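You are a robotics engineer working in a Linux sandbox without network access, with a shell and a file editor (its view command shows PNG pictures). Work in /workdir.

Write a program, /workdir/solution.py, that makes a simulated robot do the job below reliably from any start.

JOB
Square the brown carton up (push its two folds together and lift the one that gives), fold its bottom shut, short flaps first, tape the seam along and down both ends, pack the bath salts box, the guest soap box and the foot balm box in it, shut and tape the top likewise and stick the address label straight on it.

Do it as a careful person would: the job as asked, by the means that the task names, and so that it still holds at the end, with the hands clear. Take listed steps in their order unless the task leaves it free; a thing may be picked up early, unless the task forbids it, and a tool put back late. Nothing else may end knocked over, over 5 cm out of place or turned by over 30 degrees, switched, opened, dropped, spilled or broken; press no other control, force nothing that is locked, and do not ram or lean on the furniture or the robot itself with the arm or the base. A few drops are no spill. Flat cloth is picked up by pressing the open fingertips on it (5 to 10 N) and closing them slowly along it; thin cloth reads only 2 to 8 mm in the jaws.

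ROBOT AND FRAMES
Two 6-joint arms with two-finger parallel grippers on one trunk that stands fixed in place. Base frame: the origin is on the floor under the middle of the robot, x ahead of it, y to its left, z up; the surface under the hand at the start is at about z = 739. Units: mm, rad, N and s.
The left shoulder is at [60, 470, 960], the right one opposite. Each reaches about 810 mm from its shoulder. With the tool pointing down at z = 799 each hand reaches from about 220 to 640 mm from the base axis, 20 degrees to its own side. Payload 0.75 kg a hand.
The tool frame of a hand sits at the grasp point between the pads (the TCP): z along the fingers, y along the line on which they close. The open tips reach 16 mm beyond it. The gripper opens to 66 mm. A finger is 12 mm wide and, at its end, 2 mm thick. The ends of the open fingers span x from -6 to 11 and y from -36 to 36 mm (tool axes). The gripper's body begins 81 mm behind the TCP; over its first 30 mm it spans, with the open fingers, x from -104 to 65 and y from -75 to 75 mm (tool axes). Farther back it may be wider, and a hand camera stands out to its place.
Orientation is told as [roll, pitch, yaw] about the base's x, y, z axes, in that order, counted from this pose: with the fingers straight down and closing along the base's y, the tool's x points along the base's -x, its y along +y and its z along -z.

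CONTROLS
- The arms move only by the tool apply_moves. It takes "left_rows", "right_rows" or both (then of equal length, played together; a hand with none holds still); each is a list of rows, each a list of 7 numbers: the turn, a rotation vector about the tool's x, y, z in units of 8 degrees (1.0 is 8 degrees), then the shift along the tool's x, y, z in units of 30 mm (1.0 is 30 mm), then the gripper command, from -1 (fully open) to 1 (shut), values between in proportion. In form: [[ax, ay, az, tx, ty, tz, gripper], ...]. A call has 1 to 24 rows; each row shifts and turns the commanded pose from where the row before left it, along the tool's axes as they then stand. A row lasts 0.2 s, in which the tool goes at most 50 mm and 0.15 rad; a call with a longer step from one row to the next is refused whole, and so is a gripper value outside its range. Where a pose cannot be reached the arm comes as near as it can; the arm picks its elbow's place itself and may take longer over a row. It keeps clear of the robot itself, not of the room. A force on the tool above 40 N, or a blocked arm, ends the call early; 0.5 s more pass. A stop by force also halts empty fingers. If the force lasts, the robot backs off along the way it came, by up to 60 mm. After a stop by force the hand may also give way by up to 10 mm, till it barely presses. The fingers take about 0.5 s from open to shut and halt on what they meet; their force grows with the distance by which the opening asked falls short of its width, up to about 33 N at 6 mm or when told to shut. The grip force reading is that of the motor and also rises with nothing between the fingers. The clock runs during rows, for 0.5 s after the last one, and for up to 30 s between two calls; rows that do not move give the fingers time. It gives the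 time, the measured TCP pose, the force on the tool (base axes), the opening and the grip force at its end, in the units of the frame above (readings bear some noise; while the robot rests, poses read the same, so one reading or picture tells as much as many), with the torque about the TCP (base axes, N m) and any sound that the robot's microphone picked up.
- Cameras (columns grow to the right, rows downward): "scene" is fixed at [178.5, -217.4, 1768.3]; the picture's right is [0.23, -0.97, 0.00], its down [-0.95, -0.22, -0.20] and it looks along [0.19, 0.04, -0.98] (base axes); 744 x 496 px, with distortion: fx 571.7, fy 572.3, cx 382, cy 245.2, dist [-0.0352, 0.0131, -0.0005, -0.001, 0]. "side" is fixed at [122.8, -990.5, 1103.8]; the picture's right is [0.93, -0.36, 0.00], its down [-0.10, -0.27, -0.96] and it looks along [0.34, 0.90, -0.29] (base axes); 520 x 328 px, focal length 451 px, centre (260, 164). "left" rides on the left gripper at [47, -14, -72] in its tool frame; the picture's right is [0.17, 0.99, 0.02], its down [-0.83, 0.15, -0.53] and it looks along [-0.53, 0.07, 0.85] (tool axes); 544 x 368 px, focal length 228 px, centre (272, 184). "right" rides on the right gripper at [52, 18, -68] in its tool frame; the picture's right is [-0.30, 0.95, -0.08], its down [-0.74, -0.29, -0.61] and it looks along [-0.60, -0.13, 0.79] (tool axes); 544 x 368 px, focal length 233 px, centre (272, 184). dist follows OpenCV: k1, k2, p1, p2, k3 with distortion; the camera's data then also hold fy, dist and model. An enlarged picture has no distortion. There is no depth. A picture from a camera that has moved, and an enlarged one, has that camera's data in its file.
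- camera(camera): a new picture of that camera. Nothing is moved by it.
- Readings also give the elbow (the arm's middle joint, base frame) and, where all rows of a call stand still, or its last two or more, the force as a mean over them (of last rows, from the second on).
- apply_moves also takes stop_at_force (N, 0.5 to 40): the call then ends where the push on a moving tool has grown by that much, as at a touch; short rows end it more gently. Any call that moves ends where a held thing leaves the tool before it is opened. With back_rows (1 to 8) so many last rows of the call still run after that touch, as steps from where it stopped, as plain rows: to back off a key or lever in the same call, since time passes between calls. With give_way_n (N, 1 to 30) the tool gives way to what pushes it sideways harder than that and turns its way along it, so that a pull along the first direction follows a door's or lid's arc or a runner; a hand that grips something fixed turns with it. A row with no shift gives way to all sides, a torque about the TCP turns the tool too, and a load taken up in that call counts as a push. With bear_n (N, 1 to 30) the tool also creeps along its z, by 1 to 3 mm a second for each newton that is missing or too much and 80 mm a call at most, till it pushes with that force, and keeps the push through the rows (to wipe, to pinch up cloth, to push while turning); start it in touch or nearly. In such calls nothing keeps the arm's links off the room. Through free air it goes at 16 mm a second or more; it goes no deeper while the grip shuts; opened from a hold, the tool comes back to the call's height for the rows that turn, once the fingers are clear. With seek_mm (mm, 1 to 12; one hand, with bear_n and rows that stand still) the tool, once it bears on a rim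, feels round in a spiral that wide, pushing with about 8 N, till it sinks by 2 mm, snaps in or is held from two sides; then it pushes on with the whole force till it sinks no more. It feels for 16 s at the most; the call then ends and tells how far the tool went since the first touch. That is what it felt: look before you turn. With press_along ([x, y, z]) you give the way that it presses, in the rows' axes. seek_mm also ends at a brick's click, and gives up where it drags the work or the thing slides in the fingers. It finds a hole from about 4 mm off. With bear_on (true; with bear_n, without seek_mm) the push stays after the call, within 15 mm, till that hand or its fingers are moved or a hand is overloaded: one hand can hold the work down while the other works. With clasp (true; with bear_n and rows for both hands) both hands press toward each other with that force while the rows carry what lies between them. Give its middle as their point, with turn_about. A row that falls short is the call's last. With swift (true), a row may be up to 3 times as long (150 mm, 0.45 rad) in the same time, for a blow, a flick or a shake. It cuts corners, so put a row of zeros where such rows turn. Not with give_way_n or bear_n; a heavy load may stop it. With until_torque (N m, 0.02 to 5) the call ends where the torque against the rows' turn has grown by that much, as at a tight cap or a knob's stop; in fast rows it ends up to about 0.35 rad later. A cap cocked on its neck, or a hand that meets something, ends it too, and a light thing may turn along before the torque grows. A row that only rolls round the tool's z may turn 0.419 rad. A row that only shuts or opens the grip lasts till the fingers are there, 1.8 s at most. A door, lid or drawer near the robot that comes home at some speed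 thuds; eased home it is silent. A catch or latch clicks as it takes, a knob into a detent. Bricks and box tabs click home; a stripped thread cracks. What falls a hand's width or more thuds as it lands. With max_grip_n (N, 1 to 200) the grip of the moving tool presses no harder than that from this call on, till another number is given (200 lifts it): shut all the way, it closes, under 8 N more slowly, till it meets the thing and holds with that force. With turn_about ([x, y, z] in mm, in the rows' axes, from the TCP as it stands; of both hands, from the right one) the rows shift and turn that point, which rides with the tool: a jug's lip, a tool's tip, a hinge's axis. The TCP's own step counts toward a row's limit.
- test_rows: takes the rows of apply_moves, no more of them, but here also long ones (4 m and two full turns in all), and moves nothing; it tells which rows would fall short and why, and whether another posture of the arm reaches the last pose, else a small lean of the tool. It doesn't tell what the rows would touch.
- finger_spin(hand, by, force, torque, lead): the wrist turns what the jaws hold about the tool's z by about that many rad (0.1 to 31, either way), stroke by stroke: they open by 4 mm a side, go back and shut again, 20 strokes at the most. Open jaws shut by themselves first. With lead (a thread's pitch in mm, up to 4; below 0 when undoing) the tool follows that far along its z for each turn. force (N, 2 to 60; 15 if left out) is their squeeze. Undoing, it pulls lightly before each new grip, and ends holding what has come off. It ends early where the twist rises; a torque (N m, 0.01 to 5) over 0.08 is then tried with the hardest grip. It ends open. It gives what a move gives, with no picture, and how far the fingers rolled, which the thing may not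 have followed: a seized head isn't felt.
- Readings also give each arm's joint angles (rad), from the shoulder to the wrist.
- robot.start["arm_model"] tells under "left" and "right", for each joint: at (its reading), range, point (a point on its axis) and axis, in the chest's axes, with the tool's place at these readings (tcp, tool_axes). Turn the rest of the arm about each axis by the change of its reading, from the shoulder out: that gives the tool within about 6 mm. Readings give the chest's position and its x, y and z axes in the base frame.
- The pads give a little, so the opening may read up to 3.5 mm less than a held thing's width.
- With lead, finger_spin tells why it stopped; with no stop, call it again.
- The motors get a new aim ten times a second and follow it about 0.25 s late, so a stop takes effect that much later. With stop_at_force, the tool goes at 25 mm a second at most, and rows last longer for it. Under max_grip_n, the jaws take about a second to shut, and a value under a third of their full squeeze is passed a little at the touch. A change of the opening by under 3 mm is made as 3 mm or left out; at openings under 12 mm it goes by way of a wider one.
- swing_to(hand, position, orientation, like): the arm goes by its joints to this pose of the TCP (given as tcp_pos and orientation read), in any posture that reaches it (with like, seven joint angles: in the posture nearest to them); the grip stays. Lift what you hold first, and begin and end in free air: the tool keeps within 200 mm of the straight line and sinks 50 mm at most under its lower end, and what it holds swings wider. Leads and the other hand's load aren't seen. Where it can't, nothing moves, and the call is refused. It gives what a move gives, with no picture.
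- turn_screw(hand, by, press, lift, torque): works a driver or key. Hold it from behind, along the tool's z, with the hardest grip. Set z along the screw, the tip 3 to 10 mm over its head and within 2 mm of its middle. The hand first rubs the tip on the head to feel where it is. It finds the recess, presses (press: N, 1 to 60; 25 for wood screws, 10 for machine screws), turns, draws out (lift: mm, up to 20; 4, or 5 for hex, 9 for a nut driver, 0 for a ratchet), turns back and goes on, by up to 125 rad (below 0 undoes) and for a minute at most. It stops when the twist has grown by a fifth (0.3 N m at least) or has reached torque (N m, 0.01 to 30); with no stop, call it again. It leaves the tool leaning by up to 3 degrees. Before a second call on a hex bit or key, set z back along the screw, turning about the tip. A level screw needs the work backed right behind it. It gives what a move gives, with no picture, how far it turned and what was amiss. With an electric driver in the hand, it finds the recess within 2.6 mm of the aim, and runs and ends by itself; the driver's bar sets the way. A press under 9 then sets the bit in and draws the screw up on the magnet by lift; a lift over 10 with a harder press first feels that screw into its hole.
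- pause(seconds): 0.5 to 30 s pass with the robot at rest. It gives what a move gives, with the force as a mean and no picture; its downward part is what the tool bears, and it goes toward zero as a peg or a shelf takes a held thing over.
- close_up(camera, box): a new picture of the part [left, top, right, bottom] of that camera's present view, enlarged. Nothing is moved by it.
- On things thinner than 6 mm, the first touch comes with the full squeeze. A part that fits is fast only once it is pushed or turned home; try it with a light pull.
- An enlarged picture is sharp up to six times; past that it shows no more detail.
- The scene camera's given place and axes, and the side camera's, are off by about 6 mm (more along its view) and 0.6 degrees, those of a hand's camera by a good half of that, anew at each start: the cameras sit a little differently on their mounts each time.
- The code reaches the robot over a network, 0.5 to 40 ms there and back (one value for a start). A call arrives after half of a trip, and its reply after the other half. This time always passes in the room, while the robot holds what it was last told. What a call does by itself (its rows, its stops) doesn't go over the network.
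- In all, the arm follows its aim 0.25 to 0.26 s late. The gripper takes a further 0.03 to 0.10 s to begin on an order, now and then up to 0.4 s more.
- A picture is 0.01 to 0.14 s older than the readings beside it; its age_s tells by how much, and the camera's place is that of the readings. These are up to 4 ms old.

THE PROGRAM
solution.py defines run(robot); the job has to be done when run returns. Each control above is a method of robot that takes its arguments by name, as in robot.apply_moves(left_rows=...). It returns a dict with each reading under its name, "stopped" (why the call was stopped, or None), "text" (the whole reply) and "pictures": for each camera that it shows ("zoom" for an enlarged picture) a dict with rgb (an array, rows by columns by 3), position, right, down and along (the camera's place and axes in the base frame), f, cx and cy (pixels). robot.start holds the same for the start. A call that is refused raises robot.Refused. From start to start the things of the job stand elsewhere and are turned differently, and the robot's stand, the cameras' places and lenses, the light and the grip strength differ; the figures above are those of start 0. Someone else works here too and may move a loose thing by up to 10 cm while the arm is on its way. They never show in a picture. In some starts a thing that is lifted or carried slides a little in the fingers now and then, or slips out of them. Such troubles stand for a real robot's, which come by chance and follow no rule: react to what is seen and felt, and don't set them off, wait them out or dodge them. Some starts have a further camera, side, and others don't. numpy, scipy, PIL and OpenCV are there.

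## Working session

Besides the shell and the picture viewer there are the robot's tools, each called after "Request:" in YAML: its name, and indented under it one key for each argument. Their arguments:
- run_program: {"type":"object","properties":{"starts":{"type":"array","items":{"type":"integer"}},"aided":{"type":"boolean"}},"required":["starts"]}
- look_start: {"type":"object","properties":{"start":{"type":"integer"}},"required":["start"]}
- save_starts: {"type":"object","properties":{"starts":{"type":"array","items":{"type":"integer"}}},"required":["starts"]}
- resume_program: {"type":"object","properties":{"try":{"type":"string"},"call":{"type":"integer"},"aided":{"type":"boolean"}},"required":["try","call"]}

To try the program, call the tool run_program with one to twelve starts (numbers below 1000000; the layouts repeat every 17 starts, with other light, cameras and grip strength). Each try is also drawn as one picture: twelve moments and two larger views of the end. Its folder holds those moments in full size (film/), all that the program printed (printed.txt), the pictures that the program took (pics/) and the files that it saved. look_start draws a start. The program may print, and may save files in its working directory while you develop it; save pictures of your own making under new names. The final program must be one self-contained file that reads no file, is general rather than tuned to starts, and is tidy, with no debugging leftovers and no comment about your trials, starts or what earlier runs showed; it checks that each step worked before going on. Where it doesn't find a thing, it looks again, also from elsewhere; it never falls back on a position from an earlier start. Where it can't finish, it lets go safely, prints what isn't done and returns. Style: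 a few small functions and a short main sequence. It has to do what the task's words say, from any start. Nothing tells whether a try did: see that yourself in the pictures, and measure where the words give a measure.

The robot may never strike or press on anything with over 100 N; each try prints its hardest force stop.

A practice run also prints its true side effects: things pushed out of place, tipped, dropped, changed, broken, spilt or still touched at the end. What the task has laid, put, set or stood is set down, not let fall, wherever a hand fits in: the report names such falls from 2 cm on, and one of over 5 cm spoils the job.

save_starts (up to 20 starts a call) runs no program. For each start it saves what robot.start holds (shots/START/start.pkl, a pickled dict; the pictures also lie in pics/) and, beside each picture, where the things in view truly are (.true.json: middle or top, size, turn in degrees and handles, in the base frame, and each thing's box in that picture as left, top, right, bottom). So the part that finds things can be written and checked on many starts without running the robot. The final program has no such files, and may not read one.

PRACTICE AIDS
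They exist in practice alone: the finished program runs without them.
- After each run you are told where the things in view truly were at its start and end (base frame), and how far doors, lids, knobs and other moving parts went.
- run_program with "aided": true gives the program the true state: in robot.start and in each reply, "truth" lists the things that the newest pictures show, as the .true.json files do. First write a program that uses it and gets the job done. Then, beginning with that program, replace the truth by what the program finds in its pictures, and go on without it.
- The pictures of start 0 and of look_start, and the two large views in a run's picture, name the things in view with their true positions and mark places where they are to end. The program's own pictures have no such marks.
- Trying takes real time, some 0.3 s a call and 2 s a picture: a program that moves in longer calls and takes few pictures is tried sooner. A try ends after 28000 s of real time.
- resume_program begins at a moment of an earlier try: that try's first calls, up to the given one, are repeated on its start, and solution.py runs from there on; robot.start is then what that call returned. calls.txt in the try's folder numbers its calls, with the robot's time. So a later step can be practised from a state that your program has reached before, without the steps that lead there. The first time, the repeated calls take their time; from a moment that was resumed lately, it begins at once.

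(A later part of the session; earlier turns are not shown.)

```bash
cd /workdir && ls && wc -l src/*.py
```

```text
__pycache__
all.sh
build.py
dev.py
dry.py
ex.py
fitk.py
last.sh
lay.py
lg.sh
lib0.py
mont.py
pics
rs.sh
runs
shots
solution.py
src
start0
sub.py
w
   191 src/a1_geom.py
    49 src/a2_solids.py
   214 src/b_arms.py
   179 src/c1_sight.py
    39 src/c2_carton.py
   176 src/c3_find.py
    67 src/d_calibrate.py
   136 src/e_cell.py
    93 src/f_boxes.py
   291 src/g_square.py
   229 src/h_flaps.py
   248 src/i_tape.py
   111 src/j_flip.py
    86 src/k_pack.py
   102 src/l_label.py
    32 src/m_main.py
  2243 total
```

```bash
cd /workdir && cat src/i_tape.py
```

```text
# ---------------------------------------------------------------- taping

ORIGIN = np.zeros(3), np.eye(3)
HANDLE, NOSE, DROOP = np.array([-46, -18, -3]), np.array([154, -51, -29]), 42
END, TOP = LONG / 2 + CARD + 12, HALF_HEIGHT[0] + CARD + 12


def gun_grasp(gun, tilt, twist=0):
    return gun[0] + gun[1] @ HANDLE, gun[1] @ leaning(heading(twist), tilt, 180)


USUAL_HOLD = shifted(gun_grasp(ORIGIN, DROOP + 7), [-9, 0, -7])  # it sags a little once it hangs free


def gun_lift(gun, tilt, twist):
    """The hand's path from above the handle on; the gun turns in a light grip while its nose rests on the table."""
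    grasp = gun_grasp(gun, tilt, twist)
    path = [shifted(grasp, -70 * grasp[1][:, 2]), grasp]
    for t, lift in (0.5, 0), (1, 0), (1, 90):
        lean = tilt + t * (min(tilt, 6) - tilt)
        place = gun[0] + gun[1] @ (NOSE + about_y(t * (DROOP - lean)) @ (HANDLE - NOSE)) + lift * Z
        beyond = max(0, norm((place - SHOULDER["right"])[:2]) - 560)
        path.append((place - t * beyond * outward("right", place), gun_grasp(gun, lean, twist)[1]))
    return path


def plan_lift(cell, gun):
    def margins(path):
        yield from cell.margins("right", path, cell.obstacles("gun", "trunk"))
        yield gap(hand_blocks("right", path[1]), TRUNK) - 18

    return best((gun_lift(gun, tilt, twist) for tilt in (0, 10, 20, 28, 36, -12, -24) for twist in (0, 7, -7, 14, -14)),
                margins, 8, "grasp the tape gun")


def pick_gun(cell):
    at_home = cell.gun is cell.gun_home and bool(cell.solids["gun"])
    for again in range(6):
        if again or not cell.solids["gun"]:
            cell.park("right")
            cell.see_gun()
            cell.gun_home = cell.gun if at_home else cell.gun_home
        before, path = cell.gun, plan_lift(cell, cell.gun)
        cell.reach(right=path, right_width=66, height=1000)
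        if (seen := refind_gun(cell.eyes.look("right"), cell.gun)) or again % 2:
            cell.say("gun", seen and (before[1].T @ (seen[0] - before[0]), rotvec(seen[1] @ before[1].T)[2]), refind_gun.dbg[1] * 100)  # DEV
            path = [carried(pose, before, seen or before) for pose in path]
            cell.arrive(right=path[1], speed=80)
            cell.jaws(right=0, force=12, rest=5)
            cell.gun_hold, cell.solids["gun"], at_home = USUAL_HOLD, [], False
            if cell.move(right=path[2:4], speed=80) and cell.jaws(right=0) and cell.move(right=path[4]) and 18 < cell.width("right") < 26:
                cell.push["right"] = 4.3 * Z
                return
            cell.jaws(right=66)
            cell.move(right=path[4])
    raise Failed("the tape gun could not be picked up")


def put_gun(cell, place):
    """Lay the gun down, nose first."""
    slid = place[1] @ (cell.gun_hold[0] - HANDLE) * [0.7, 0.7, 0]
    path = [shifted(pose, slid) for pose in plan_lift(cell, place)[::-1]]
    cell.reach(right=path, height=min(1080, cell.aim["right"][0][2] + 60))
    cell.arrive(right=shifted(path[1], 10 * Z), within=4)
    cell.push["right"] = 0 * Z
    cell.move(right=path[1:4], speed=60)
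    cell.jaws(right=66)
    cell.move(right=path[4])
    cell.gun, cell.solids["gun"] = place, gun_blocks(place)


@persistent
def move_gun(cell, place):
    pick_gun(cell)
    put_gun(cell, place)
    cell.park()


def return_gun(cell):
    """See to it that the gun lies where it was found."""
    for _ in range(4):
        cell.see_gun()
        cell.say("gun lies", cell.gun_home[1].T @ (cell.gun[0] - cell.gun_home[0]), rotvec(cell.gun[1] @ cell.gun_home[1].T)[2])  # DEV
        if norm(cell.gun[0] - cell.gun_home[0]) < 32 and norm(rotvec(cell.gun[1] @ cell.gun_home[1].T)) < 18:
            return
        move_gun(cell, cell.gun_home)
    raise Failed("the tape gun does not lie in its place")


def clear_gun(cell, needed):
    """Lay the gun aside for the time being, if it lies where room is needed."""
    def margins(place):
        yield gap(gun_blocks(place), needed) - 10
        yield gap(gun_blocks(place), cell.obstacles("gun")) - 10
        yield norm((place[0] + place[1] @ HANDLE - SHOULDER["right"])[:2]) - 250
        yield 620 - norm((place[0] + place[1] @ HANDLE - SHOULDER["right"])[:2])

    if gap(cell.solids["gun"], needed) < 5:
        shifts = sorted(itertools.product(range(-60, 61, 20), range(0, -221, -20), [0]), key=norm)
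        move_gun(cell, best((shifted(cell.gun_home, by) for by in shifts), margins, 15, "lay the tape gun aside"))


def gun_at(carton, along, height, lean, aside=0):
    """The upright gun with its roller at a place by the seam; the lean is positive with the handle ahead."""
    R = about_z(carton.yaw) @ about_y(-lean) @ np.column_stack([-Z, X, -Y])
    return carton.at(along, aside, height) - R @ ROLLER, R


def holding(cell, gun):
    """The pose of the right hand that brings the gun in it into a pose."""
    return carried(cell.gun_hold, ORIGIN, gun)


def see_held_gun(cell):
    """Measure how the gun sits in the fingers."""
    hand, before = cell.pose("right"), cell.gun_hold

    def hold(x):
        return before[0] + x[:3], turn(x[3:], 1) @ before[1]

    def blocks(x):
        gun = carried(ORIGIN, hold(x), hand)
        return ([block(*gun, [-150, -28, -15], [-28, -7, 15]), block(gun[0] + gun[1] @ ROLLER, gun[1] @ about_z(117), [0, 11, -24], [100, 12, 24])]
                + disc(gun, ROLL, 53, -24, 24, 9) + disc(gun, ROLLER, 12, -24, 24, 4))

    view = cell.eyes.look("scene", np.r_[corners(blocks(np.zeros(6))) + [40, 40, 0], corners(blocks(np.zeros(6))) - [40, 40, 0]])
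    mask = view.mask(AMBER) | view.mask(RED)
    x, seen = max((fit(lambda x: [(view, view.pose, blocks(x), mask)], [0, 0, 0, 0, droop, 0], [5, 1.5, 4, 1, 8, 1], (20, 8, 4))
                   for droop in (0, -8, 8)), key=lambda result: result[1][0])
    cell.gun_hold = hold(x) if seen[0] > 0.4 else before
    cell.dbg = view, blocks(x), mask  # DEV
    cell.say("hold", cell.gun_hold[0], rotvec(cell.gun_hold[1] @ leaning(X, 0, 180).T), seen * 100)  # DEV


def roller_path(cell, steps):
    return [holding(cell, gun_at(cell.carton, *step)) for step in steps]


READY = [(END + 22, TOP, -25), (END + 22, 30, -36)]
UP_AND_OVER = [(END - 22, 54, -46), (END - 14, TOP + 4, -46), (END - 15, TOP + 18, -38), (94, TOP + 10, -20),
               (92, TOP - 15, -12, -7), (40, TOP - 15, 0, -8)]
ALONG = [(-20, TOP - 15, 12, -8), (-70, TOP - 15, 22, -6)]
OVER = [(-108, TOP - 15, 40, -3), (-END - 4, TOP - 8, 54), (-END - 12, TOP - 8, 56), (-END - 4, 40, 61)]


def steady_pose(carton):
    """The left hand on the far flap, beside the gun's way."""
    return tips_at(carton.at(0, 52, HALF_HEIGHT[0] + CARD), leaning(heading(carton.yaw - 42), 64))


def roll(cell, steps, speed=50):
    """Run the roller through places by the seam. Tells what was heard."""
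    cell.sounds.clear()
    cell.trace = lambda i: [(np.array(steps[i]), cell.carton.axes.T @ (T[0] + T[1] @ ROLLER - cell.carton.middle), cell.carton.axes.T @ rotvec(T[1] @ gun_at(cell.carton, *steps[i])[1].T), "M", 10 * cell.carton.axes[:, 1] @ cell.now["right_moment"]) for T in [tgun(cell)]][0]  # DEV
    if not cell.move(right=roller_path(cell, steps), speed=speed):
        raise Mishap("the tape gun was stopped on its way")
    return cell.sounds


def stick(cell, end, height, lean, overlaps):
    """Press the roller on an end wall, ever harder, till the tape is heard to take. Gives how far in to aim along that wall."""
    for overlap in overlaps:
        if "rip" in roll(cell, [(end * (END - overlap), height, lean)]):
            break
    return end * (END - overlap - 4 - 2 * end)


def roller_place(cell):
    gun = carried(ORIGIN, cell.gun_hold, cell.pose("right"))
    return cell.carton.axes.T @ (gun[0] + gun[1] @ ROLLER - cell.carton.middle)


def feel_top(cell):
    """Correct the height of the gun in the fingers while its roller stands on the carton."""
    cell.say("felt", roller_place(cell) - TOP * Z)  # DEV
    cell.gun_hold = shifted(cell.gun_hold, (roller_place(cell)[2] - TOP) * carried(ORIGIN, cell.gun_hold, cell.pose("right"))[1][2])


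def lift_left_hand(cell):
    if cell.push["left"].any():
        cell.bear("left", 0)
        cell.grip["left"] = 1
        cell.move([shifted(cell.aim["left"], 40 * Z), shifted(steady_pose(cell.carton), 40 * Z + 130 * heading(cell.carton.yaw + 135))])


def lay_strip(cell):
    """Lay a strip up the right end, along the seam and down the left end, where the blade cuts it."""
    roll(cell, [(END + 4, 22, -43)])
    along = stick(cell, 1, 24, -44, (22, 26, 30))
    roll(cell, [(along, 24, -44), (along, 46, -44)] + UP_AND_OVER)
    lift_left_hand(cell)
    feel_top(cell)
    roll(cell, ALONG)
    steady = steady_pose(cell.carton)
    steady = shifted(steady, max(0, stretch("left", steady) - 588) * (cell.carton.axes @ [-1, 0.3, 0]))
    cell.move([shifted(steady, h * Z) for h in (30, -2)], speed=100)
    cell.bear("left", 11)
    roll(cell, OVER)
    if roller_place(cell)[2] > 45:  # it still hangs on the edge
        roll(cell, [(-END - 24, TOP, 52), (-END - 16, 40, 58), OVER[-1]])
    along = stick(cell, -1, 44, 61, (30, 34, 38))
    roll(cell, [(along, 44, 61), (along, 10, 58), (along, 14, 55)])
    for lean in 46, 40, 34:
        if "snap" in roll(cell, [(along, 14, lean)]):
            break


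def tape_seam(cell):
    """Fetch the gun, tape the seam that the left hand holds shut, and lay the gun down again."""
    pick_gun(cell)
    cell.reach(right=roller_path(cell, READY + UP_AND_OVER + ALONG + OVER), height=1080)
    see_held_gun(cell)
    with contextlib.suppress(Mishap):
        lay_strip(cell)
    along, _, height = np.clip(roller_place(cell) * [1.35, 1, 1], -150, 150)
    roll(cell, [(along, height + 6, -along / 4.5), (along, TOP + 40, -along / 5)])
    lift_left_hand(cell)
    cell.park("left")
    roll(cell, [(x, TOP + 50, -x / 10) for x in (max(along, 0), 90)], 150)
    if not cell.holds_gun():
        raise Mishap("the tape gun slipped out of the fingers")
    put_gun(cell, cell.gun_home if cell.carton.flaps[4] else cell.gun)


def tape_shows(view, carton, places):
    """For places (along, height) on the tape's way, whether their colour differs from that of the card beside them."""
    rgb = sample(view.rgb, view.pixels(np.array([[carton.at(x, y, z) for y in (-11, -6, 6, 11, -48, -40, 40, 48)] for x, z in places])))
    tint = (rgb[..., 2] + 0.01) / (rgb[..., 0] + 0.01)
    tape_shows.dbg = 100 * (np.median(tint[:, :4], axis=1) - np.median(tint[:, 4:], axis=1))  # DEV
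    return np.abs(np.median(tint[:, :4], axis=1) - np.median(tint[:, 4:], axis=1)) > 0.08


def is_taped(cell):
    """Look whether the tape runs along the seam and down both ends."""
    cell.park()
    carton = see_standing(cell)
    shown = [tape_shows(cell.eyes.around(carton.middle, 170), carton, [(x, TOP - 14) for x in range(-100, 101, 10)]).mean()]
    cell.say("tape", tape_shows.dbg.round())  # DEV
    cell.reach(eased("left", tips_at(carton.at(-200, 0, 70), leaning(heading(carton.yaw - 15), 30))),
               eased("right", tips_at(carton.at(175, 0, 70), leaning(-carton.axes[:, 0], 35, 180))), left_width=66, right_width=66, height=1000)
    for hand, end in ("left", -1), ("right", 1):
        shown.append(tape_shows(cell.eyes.look(hand), carton, [(end * (END - 12), z) for z in range(36, 17, -3)]).mean())
        cell.say("tape", tape_shows.dbg.round())  # DEV
    cell.park()
    cell.say("shown", shown)  # DEV
    return min(shown) > 0.8
```

```bash
cd /workdir && cat src/b_arms.py src/e_cell.py
```

```text
# ---------------------------------------------------------------- moving

DOWN = np.diag([-1.0, 1, -1])
STIFFNESS = np.array([43, 265, 227, 60, 37, 10.4])
SENSE = {"left": np.array([-1, 1, 1, -1, 1, -1]), "right": np.ones(6)}


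class Arms:
    """Moves the two hands and keeps the books on what they were last told."""

    def __init__(self, robot):
        self.robot, self.now, self.sounds = robot, robot.start, []
        self.grip, self.push = {h: -1.0 for h in HANDS}, {h: 0 * Z for h in HANDS}
        self.offsets = {h: np.zeros(6) for h in HANDS}
        self.aim, self.sent, self.rising, self.unsure = {}, {}, {}, set()
        self.take_stock(*HANDS)

    def call(self, control, **arguments):
        reply = getattr(self.robot, control)(**arguments)
        if "left_tcp_pos" in reply:
            self.now = reply
        self.sounds += re.findall(r"rip|snap|thud", " ".join(re.findall(r"heard.*", reply["text"])))
        return reply

    def take_stock(self, *hands):
        for hand in hands:
            self.aim[hand], self.rising[hand] = self.pose(hand), 0
            self.sent[hand] = self.as_read(hand, [self.aim[hand]])[0]
        self.unsure.update(hands)

    def reading(self, hand):
        R = Rotation.from_euler("xyz", self.now[hand + "_orientation"]).as_matrix()
        return np.array(self.now[hand + "_tcp_pos"]), R @ DOWN

    def joints(self, hand):
        q = np.degrees(self.now[hand + "_joint angles"])[[0, 1, 3, 4, 5, 6]]
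        return q * SENSE[hand] + self.offsets[hand]

    def pose(self, hand):
        return nudged(hand, self.reading(hand), self.joints(hand) - self.offsets[hand], self.offsets[hand])

    def tips(self, hand):
        return tips_of(self.pose(hand))

    def width(self, hand):
        return self.now[hand + "_grip_width"]

    def as_read(self, hand, way):
        """What the arm has to be told in order to go truly through these poses."""
        joints, told = [self.joints(hand)], []
        for pose in [self.aim[hand]] + way:
            joints.append(joints[-1] if (q := nearest(hand, pose, joints[-1])) is None else q)
        for pose, before, q in zip(way, joints[1:], joints[2:]):
            self.rising[hand] = np.clip(self.rising[hand] + (before - q) / 0.15, 0, 1)
            lead = friction_lead(hand, q, self.rising[hand], self.push[hand][2]) + force_lead(hand, q, self.push[hand])
            told.append(nudged(hand, pose, q, lead - self.offsets[hand]))
        return told

    def play(self, ways, **options):
        """Send lists of poses, a row for each. Tells whether all of them were run."""
        count = max(map(len, ways.values()))
        told = {h: [self.sent[h]] + self.as_read(h, w + w[-1:] * (count - len(w))) for h, w in ways.items()}
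        parts = [max(row_count(w[i], w[i + 1], 49, 8.5) for w in told.values()) for i in range(count)]
        told = {h: w[:1] + [between(a, b, (k + 1) / n) for a, b, n in zip(w, w[1:], parts) for k in range(n)]
                for h, w in told.items()}
        for i in range(0, sum(parts), 24):
            rows = {h + "_rows": [np.r_[rotvec(a[1].T @ b[1]) / 8, a[1].T @ (b[0] - a[0]) / 30, self.grip[h]].tolist()
                                  for a, b in zip(w[i:i + 24], w[i + 1:])] for h, w in told.items()}
            reply = self.call("apply_moves", **rows, **options)
            short = re.search(r"(left|right) hand out of reach.*?row (\d+)", reply["text"])
            self.sent.update({h: w[i + int(short[2]) if short else min(i + 24, sum(parts))] for h, w in told.items()})
            if reply["stopped"] or short:
                self.aim.update({h: self.pose(h) for h in ways})
                self.take_stock(*(HANDS if reply["stopped"] else [short[1]]))
                if (lost := re.search(r"(left|right) hand.{0,20} left the tool", reply["text"])) and self.grip[lost[1]] == 1:
                    raise Mishap("a thing slipped out of the fingers")
                return False
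        self.aim.update({h: w[-1] for h, w in ways.items()})
        if "bear_n" in options:
            self.take_stock(*ways)
        return True

    def move(self, left=None, right=None, speed=150, rest=0, **options):
        """Take one hand or both in straight lines through a pose or a list of poses."""
        paths = as_paths(left, right)
        ways = {h: [self.aim[h]] for h in paths}
        for i in range(max(map(len, paths.values()))):
            legs = {h: (ways[h][-1], p[min(i, len(p) - 1)]) for h, p in paths.items()}
            n = max(row_count(a, b, speed / 5, min(8, speed / 15)) for a, b in legs.values())
            for h, (a, b) in legs.items():
                ways[h] += [between(a, b, k / n) for k in range(1, n + 1)]
        return self.play({h: w[1:] + w[-1:] * rest for h, w in ways.items()}, **options)

    def shift(self, left=None, right=None, **options):
        return self.move(**{h: shifted(self.aim[h], by) for h, by in zip(HANDS, (left, right))
                            if by is not None}, **options)

    def settle(self, left=None, right=None, within=2.0, pressing=np.zeros(3), tries=4, **options):
        """Aim past what the soft joints leave undone till the hands are as wanted, but for the way they press."""
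        goals = {h: p[0] for h, p in as_paths(left, right).items()}
        for _ in range(tries):
            lags = {h: (np.eye(3) - np.outer(pressing, pressing)) @ (p - self.pose(h)[0]) for h, (p, _) in goals.items()}
            fixes = {h: (self.aim[h][0] + lag * min(1, 25 / norm(lag)), goals[h][1] @ self.pose(h)[1].T @ self.aim[h][1])
                     for h, lag in lags.items() if norm(lag) > within}
            if not fixes or not self.move(**fixes, **options):
                break

    def arrive(self, left=None, right=None, within=2.0, **options):
        """Move, and settle on the last poses."""
        if not self.move(left, right, **options):
            raise Mishap("an arm was stopped on its way")
        self.settle(**{h: path[-1] for h, path in as_paths(left, right).items()}, within=within)

    def leading(self, hand, pose):
        """A pose plus the lead by which the aim now runs ahead of the hand."""
        p, R = self.pose(hand)
        return pose[0] + self.aim[hand][0] - p, self.aim[hand][1] @ R.T @ pose[1]

    def track(self, left=None, right=None, speed=100):
        """Follow paths under load, pose by pose, making up for what the joints give."""
        paths = as_paths(left, right)
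        return all(self.move(**{h: self.leading(h, pose) for h, pose in zip(paths, poses)}, speed=speed)
                   for poses in zip(*paths.values()))

    def bear(self, hand, force):
        """Press straight down where the hand touches, or with 0 stop doing so."""
        before = self.push[hand]
        for share in 0.5, 1:
            self.push[hand] = before + share * (-force * Z - before)
            self.play({hand: [self.aim[hand]] * 2})

    def jaws(self, rest=3, force=200, **widths):
        self.grip.update({h: 1 - w / 33 for h, w in widths.items()})
        return self.play({h: [self.aim[h]] * (1 + rest) for h in widths}, max_grip_n=force)

    def swing_to(self, hand, q):
        """Go by the joints to a posture close by; this also settles any doubt about the arm's aim."""
        (p, R), = self.as_read(hand, [forward(hand, q)])
        with contextlib.suppress(self.robot.Refused):
            reply = self.call("swing_to", hand=hand, position=p.tolist(), orientation=Rotation.from_matrix(R @ DOWN).as_euler("xyz").tolist(),
                              like=np.insert(np.radians(q - self.offsets[hand]) * SENSE[hand], 2, 0).tolist())
            self.aim[hand], self.sent[hand] = forward(hand, q), (p, R)
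            self.unsure.discard(hand)
            self.take_stock(*HANDS * bool(reply["stopped"]))

    def reach(self, left=None, right=None, height=1060, **widths):
        """Go through free air to where paths begin, in postures that suit the whole paths."""
        self.grip.update({h[:-6]: 1 - w / 33 for h, w in widths.items()})
        goals = {h: best_posture(h, path) for h, path in as_paths(left, right).items()}
        if min(room for _, room in goals.values()) < 0:
            raise Failed("a place is out of reach")

        def way(hand):
            return swing(hand, self.joints(hand), goals[hand][0], height, 0.5 if self.push[hand].any() else 1)

        for _ in range(3):
            if self.play({h: [forward(h, q) for q in way(h) + [goals[h][0]] * 2] for h in goals}):
                for hand in self.unsure & set(goals):
                    self.swing_to(hand, goals[hand][0])
                return
            for hand in goals:
                if abs(self.joints(hand)[4]) < 12:  # rows can't steer a straight wrist
                    self.swing_to(hand, next(q for q in way(hand) if abs(q[4]) >= min(20, abs(goals[hand][0][4]))))
        raise Mishap("an arm was stopped on its way")


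def friction_lead(hand, q, rising, load):
    """Degrees by which the joints' aims have to run ahead, by what they bear and the way that each last turned."""
    elbow = 60 * cos(q[1]) + 300 * sin(q[1])
    levers = elbow + 300 * sin(q[1] + q[2]) + (forward(hand, q)[0] - SHOULDER[hand]) @ heading(q[0]) / 2
    strain = np.array([1, (levers + elbow) / 1000, (levers - 1.5 * elbow) / 450, 1, 1, 1])
    return (strain * ([0.12, -0.35, 0.05, 0.1, 0.12, 0.1] - rising * [0.24, 1.65, 0.7, 0.2, 0.4, 0.2])
            - load * rising * [0, 0.1, 0, 0, 0, 0])


def force_lead(hand, q, force):
    """Degrees by which the soft joints' aims have to run ahead for the hand to exert a force."""
    levers = np.array([forward(hand, q + e)[0] - forward(hand, q - e)[0] for e in np.eye(6) / 2]) if force.any() else np.zeros((6, 3))
    return np.degrees(np.degrees(levers) @ force / 1000 / STIFFNESS)


def swing(hand, q, goal, height, pace):
    """Postures that lead up, across and down from one to another, turning the wrist while high."""
    way, ends = [q], [forward(hand, q)[0], forward(hand, goal)[0]]
    high = [SHOULDER[hand] + outward(hand, p) * np.clip(norm((p - SHOULDER[hand])[:2]), 330, 500)
            + Z * (max(height, p[2]) - SHOULDER[hand][2]) for p in ends]
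    for point, wrist in (high[0], q[3:]), (high[1], goal[3:]), (ends[1], goal[3:]):
        p, w = forward(hand, q)[0], q[3:].copy()
        steps = np.linspace(0, 1, int(max(norm(point - p) / 10, np.abs(wrist - w).sum() / 3)) + 2)[1:]
        steerable = np.cumsum((np.abs(w[1] + steps * (wrist[1] - w[1])) > 20) + 0.001)
        for t, twist in zip(steps, steerable / steerable[-1]):
            q = place_with_wrist(hand, np.r_[q[:3], w + [twist, t, t] * (wrist - w)], p + t * (point - p))
            way.append(q)
    return thinned(hand, way + [goal], pace)


def as_paths(left, right):
    return {h: [p] if isinstance(p, tuple) else list(p) for h, p in zip(HANDS, (left, right)) if p is not None}


def thinned(hand, way, pace):
    """As few postures of a fine path as a row's limits allow."""
    kept = way[:1]
    for q, ahead in zip(way, way[1:]):
        if row_count(forward(hand, kept[-1]), forward(hand, ahead), 46 * pace, 8 * pace) > 1 or np.abs(ahead - kept[-1]).max() > 14 * pace:
            kept.append(q)
    return kept[1:] + way[-1:]


def row_count(a, b, step, angle):
    return int(max(norm(b[0] - a[0]) / step, norm(rotvec(a[1].T @ b[1])) / angle)) + 1



# ---------------------------------------------------------------- the robot at its table

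LOOKOUTS = ("left", 400), ("left", 150), ("right", -200), ("right", -470), ("right", -700)


def best(options, margins, enough, what):
    """The first option whose margins (mm or degrees) are all enough, else the one with the widest."""
    widest, choice = -np.inf, None
    for option in options:
        least = np.inf
        for margin in margins(option):
            least = min(least, margin)
            if least <= widest:
                break
        if least > widest:
            widest, choice = least, option
        if widest >= enough:
            break
    if widest < -5:
        raise NoRoom(f"there is no room to {what}")
    return choice


class Cell(Arms):
    """The arms, their eyes and what has been seen."""

    def __init__(self, robot):
        super().__init__(robot)
        self.eyes, self.table, self.edges = Eyes(self), TABLE, None
        self.flat = self.carton = self.gun = self.gun_home = self.gun_hold = self.label = self.workplace = None
        self.solids = {"trunk": TRUNK}

    def obstacles(self, *but):
        return [b for name, blocks in self.solids.items() if name not in but for b in blocks]

    def on_table(self, point):
        return min(inward @ point - distance for inward, distance in self.edges)

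    def margins(self, hand, path, obstacles, width=66):
        """The room that a hand has on a path: in its joints, to the obstacles and over the table."""
        yield best_posture(hand, path)[1] + 5
        for pose in path:
            blocks = hand_blocks(hand, pose, width)
            yield min(gap(blocks, obstacles), min(c[2] - np.abs(R[2]) @ h for c, R, h in blocks[8:]) - self.table + 5)

    def park(self, *hands):
        if goals := {h: PARK[h] for h in hands or HANDS if norm(self.aim[h][0] - PARK[h][0]) > 1}:
            self.reach(**goals)

    def seek(self, what, finder, near, radius):
        """Look for a thing; failing that, again with the free arms out of the way, then with their cameras."""
        found, free = finder(self.eyes.around(near, radius)), [hand for hand in HANDS if not self.push[hand].any()]
        if found is None and free:
            self.park(*free)
            found = finder(self.eyes.around(near, radius + 120))
        for hand, y in sorted(LOOKOUTS, key=lambda lookout: abs(lookout[1] - near[1])):
            if found is None and hand in free:
                self.reach(**{hand: tips_at([np.clip(near[0] - 130, 300, 420), y, 1040], DOWN)})
                found = finder(self.eyes.look(hand))
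                self.park(hand)
        if found is None:
            raise Failed(f"the {what} is not to be seen")
        return found

    def see_box(self, name):
        near, radius = (self.solids[name][0][0], 200) if self.solids.get(name) else (np.array([450, 110, self.table]), 340)
        self.solids[name] = [self.seek(name + " box", lambda v: find_box(v, name, self.table), near, radius)]
        return self.solids[name][0]

    def see_gun(self):
        near, radius = (self.gun[0], 260) if self.solids.get("gun") else (np.array([520, -520, self.table]), 360)
        self.gun = self.seek("tape gun", lambda v: find_gun(v, self.table), near, radius)
        self.solids["gun"] = gun_blocks(self.gun)

    def holds(self, hand):
        return self.grip[hand] == 1 and self.width(hand) > 1

    def holds_gun(self):
        return self.holds("right") and self.solids.get("gun") == []

    def see_label(self, near, radius):
        self.label = self.seek("address label", lambda v: find_label(v, self.table + 75), near, radius)
        self.solids["feeder"] = [block(*self.label, [-33, -60, -75], [85, 60, 0]), label_block(self.label)]


def survey(cell):
    """Calibrate arms and cameras on the flat carton, then find everything else."""
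    cameras = {h: (R.T @ (eye - p), R.T @ axes) for h in HANDS
               for (p, R), (eye, axes) in [(cell.pose(h), View(cell.robot.start["pictures"][h], 1).pose)]}
    cell.park()
    whole = cell.eyes.look()
    flat = cell.seek("flat carton", lambda v: find_flat(v, TABLE), np.array([450, -230, TABLE]), 380)
    middle = lying(*flat[:2], TABLE, flat[2]).middle
    views = [cell.eyes.around(middle, 250)]
    for hand in HANDS:
        for q in viewpoints(hand, cameras[hand], middle, cell.joints(hand)):
            cell.reach(**{hand: forward(hand, q)}, height=980)
            views.append(cell.eyes.look(hand))
        cell.park(hand)
    cell.flat, cell.table = calibrate(cell, cell.eyes, views, flat)
    whole.pose = corrected(whole, cell.eyes.mount["scene"], None)
    cell.edges, cell.solids["leaflet"] = find_table(whole, cell.table), find_leaflet(whole, cell.table)
    cell.see_gun()
    cell.gun_home = cell.gun
    cell.see_label(np.array([560, 120, cell.table]), 300)
    for name in BOXES:
        cell.see_box(name)


def let_go(cell):
    """Set down what the hands hold and take them out of the way."""
    cell.bear("left", 0)
    if cell.holds_gun():
        put_gun(cell, cell.gun)
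    cell.push["right"] = 0 * Z
    for hand in filter(cell.holds, HANDS):
        cell.shift(**{hand: (cell.table + 10 - cell.tips(hand)[2]) * Z}, stop_at_force=12)
    cell.jaws(left=66, right=66)
    cell.shift(70 * Z, 70 * Z)
    cell.park()


def persistent(step):
    """Makes a step, which has to begin with a look at its things, start anew after a mishap."""
    def repeated(cell, *arguments):
        for _ in range(4):
            try:
                return step(cell, *arguments)
            except Mishap:
                cell.say("MISHAP", step.__name__, traceback.format_exc().split("\n")[-2], re.findall(r", in (\w+)", traceback.format_exc())[1:])  # DEV
                let_go(cell)
        return step(cell, *arguments)

    return repeated
```

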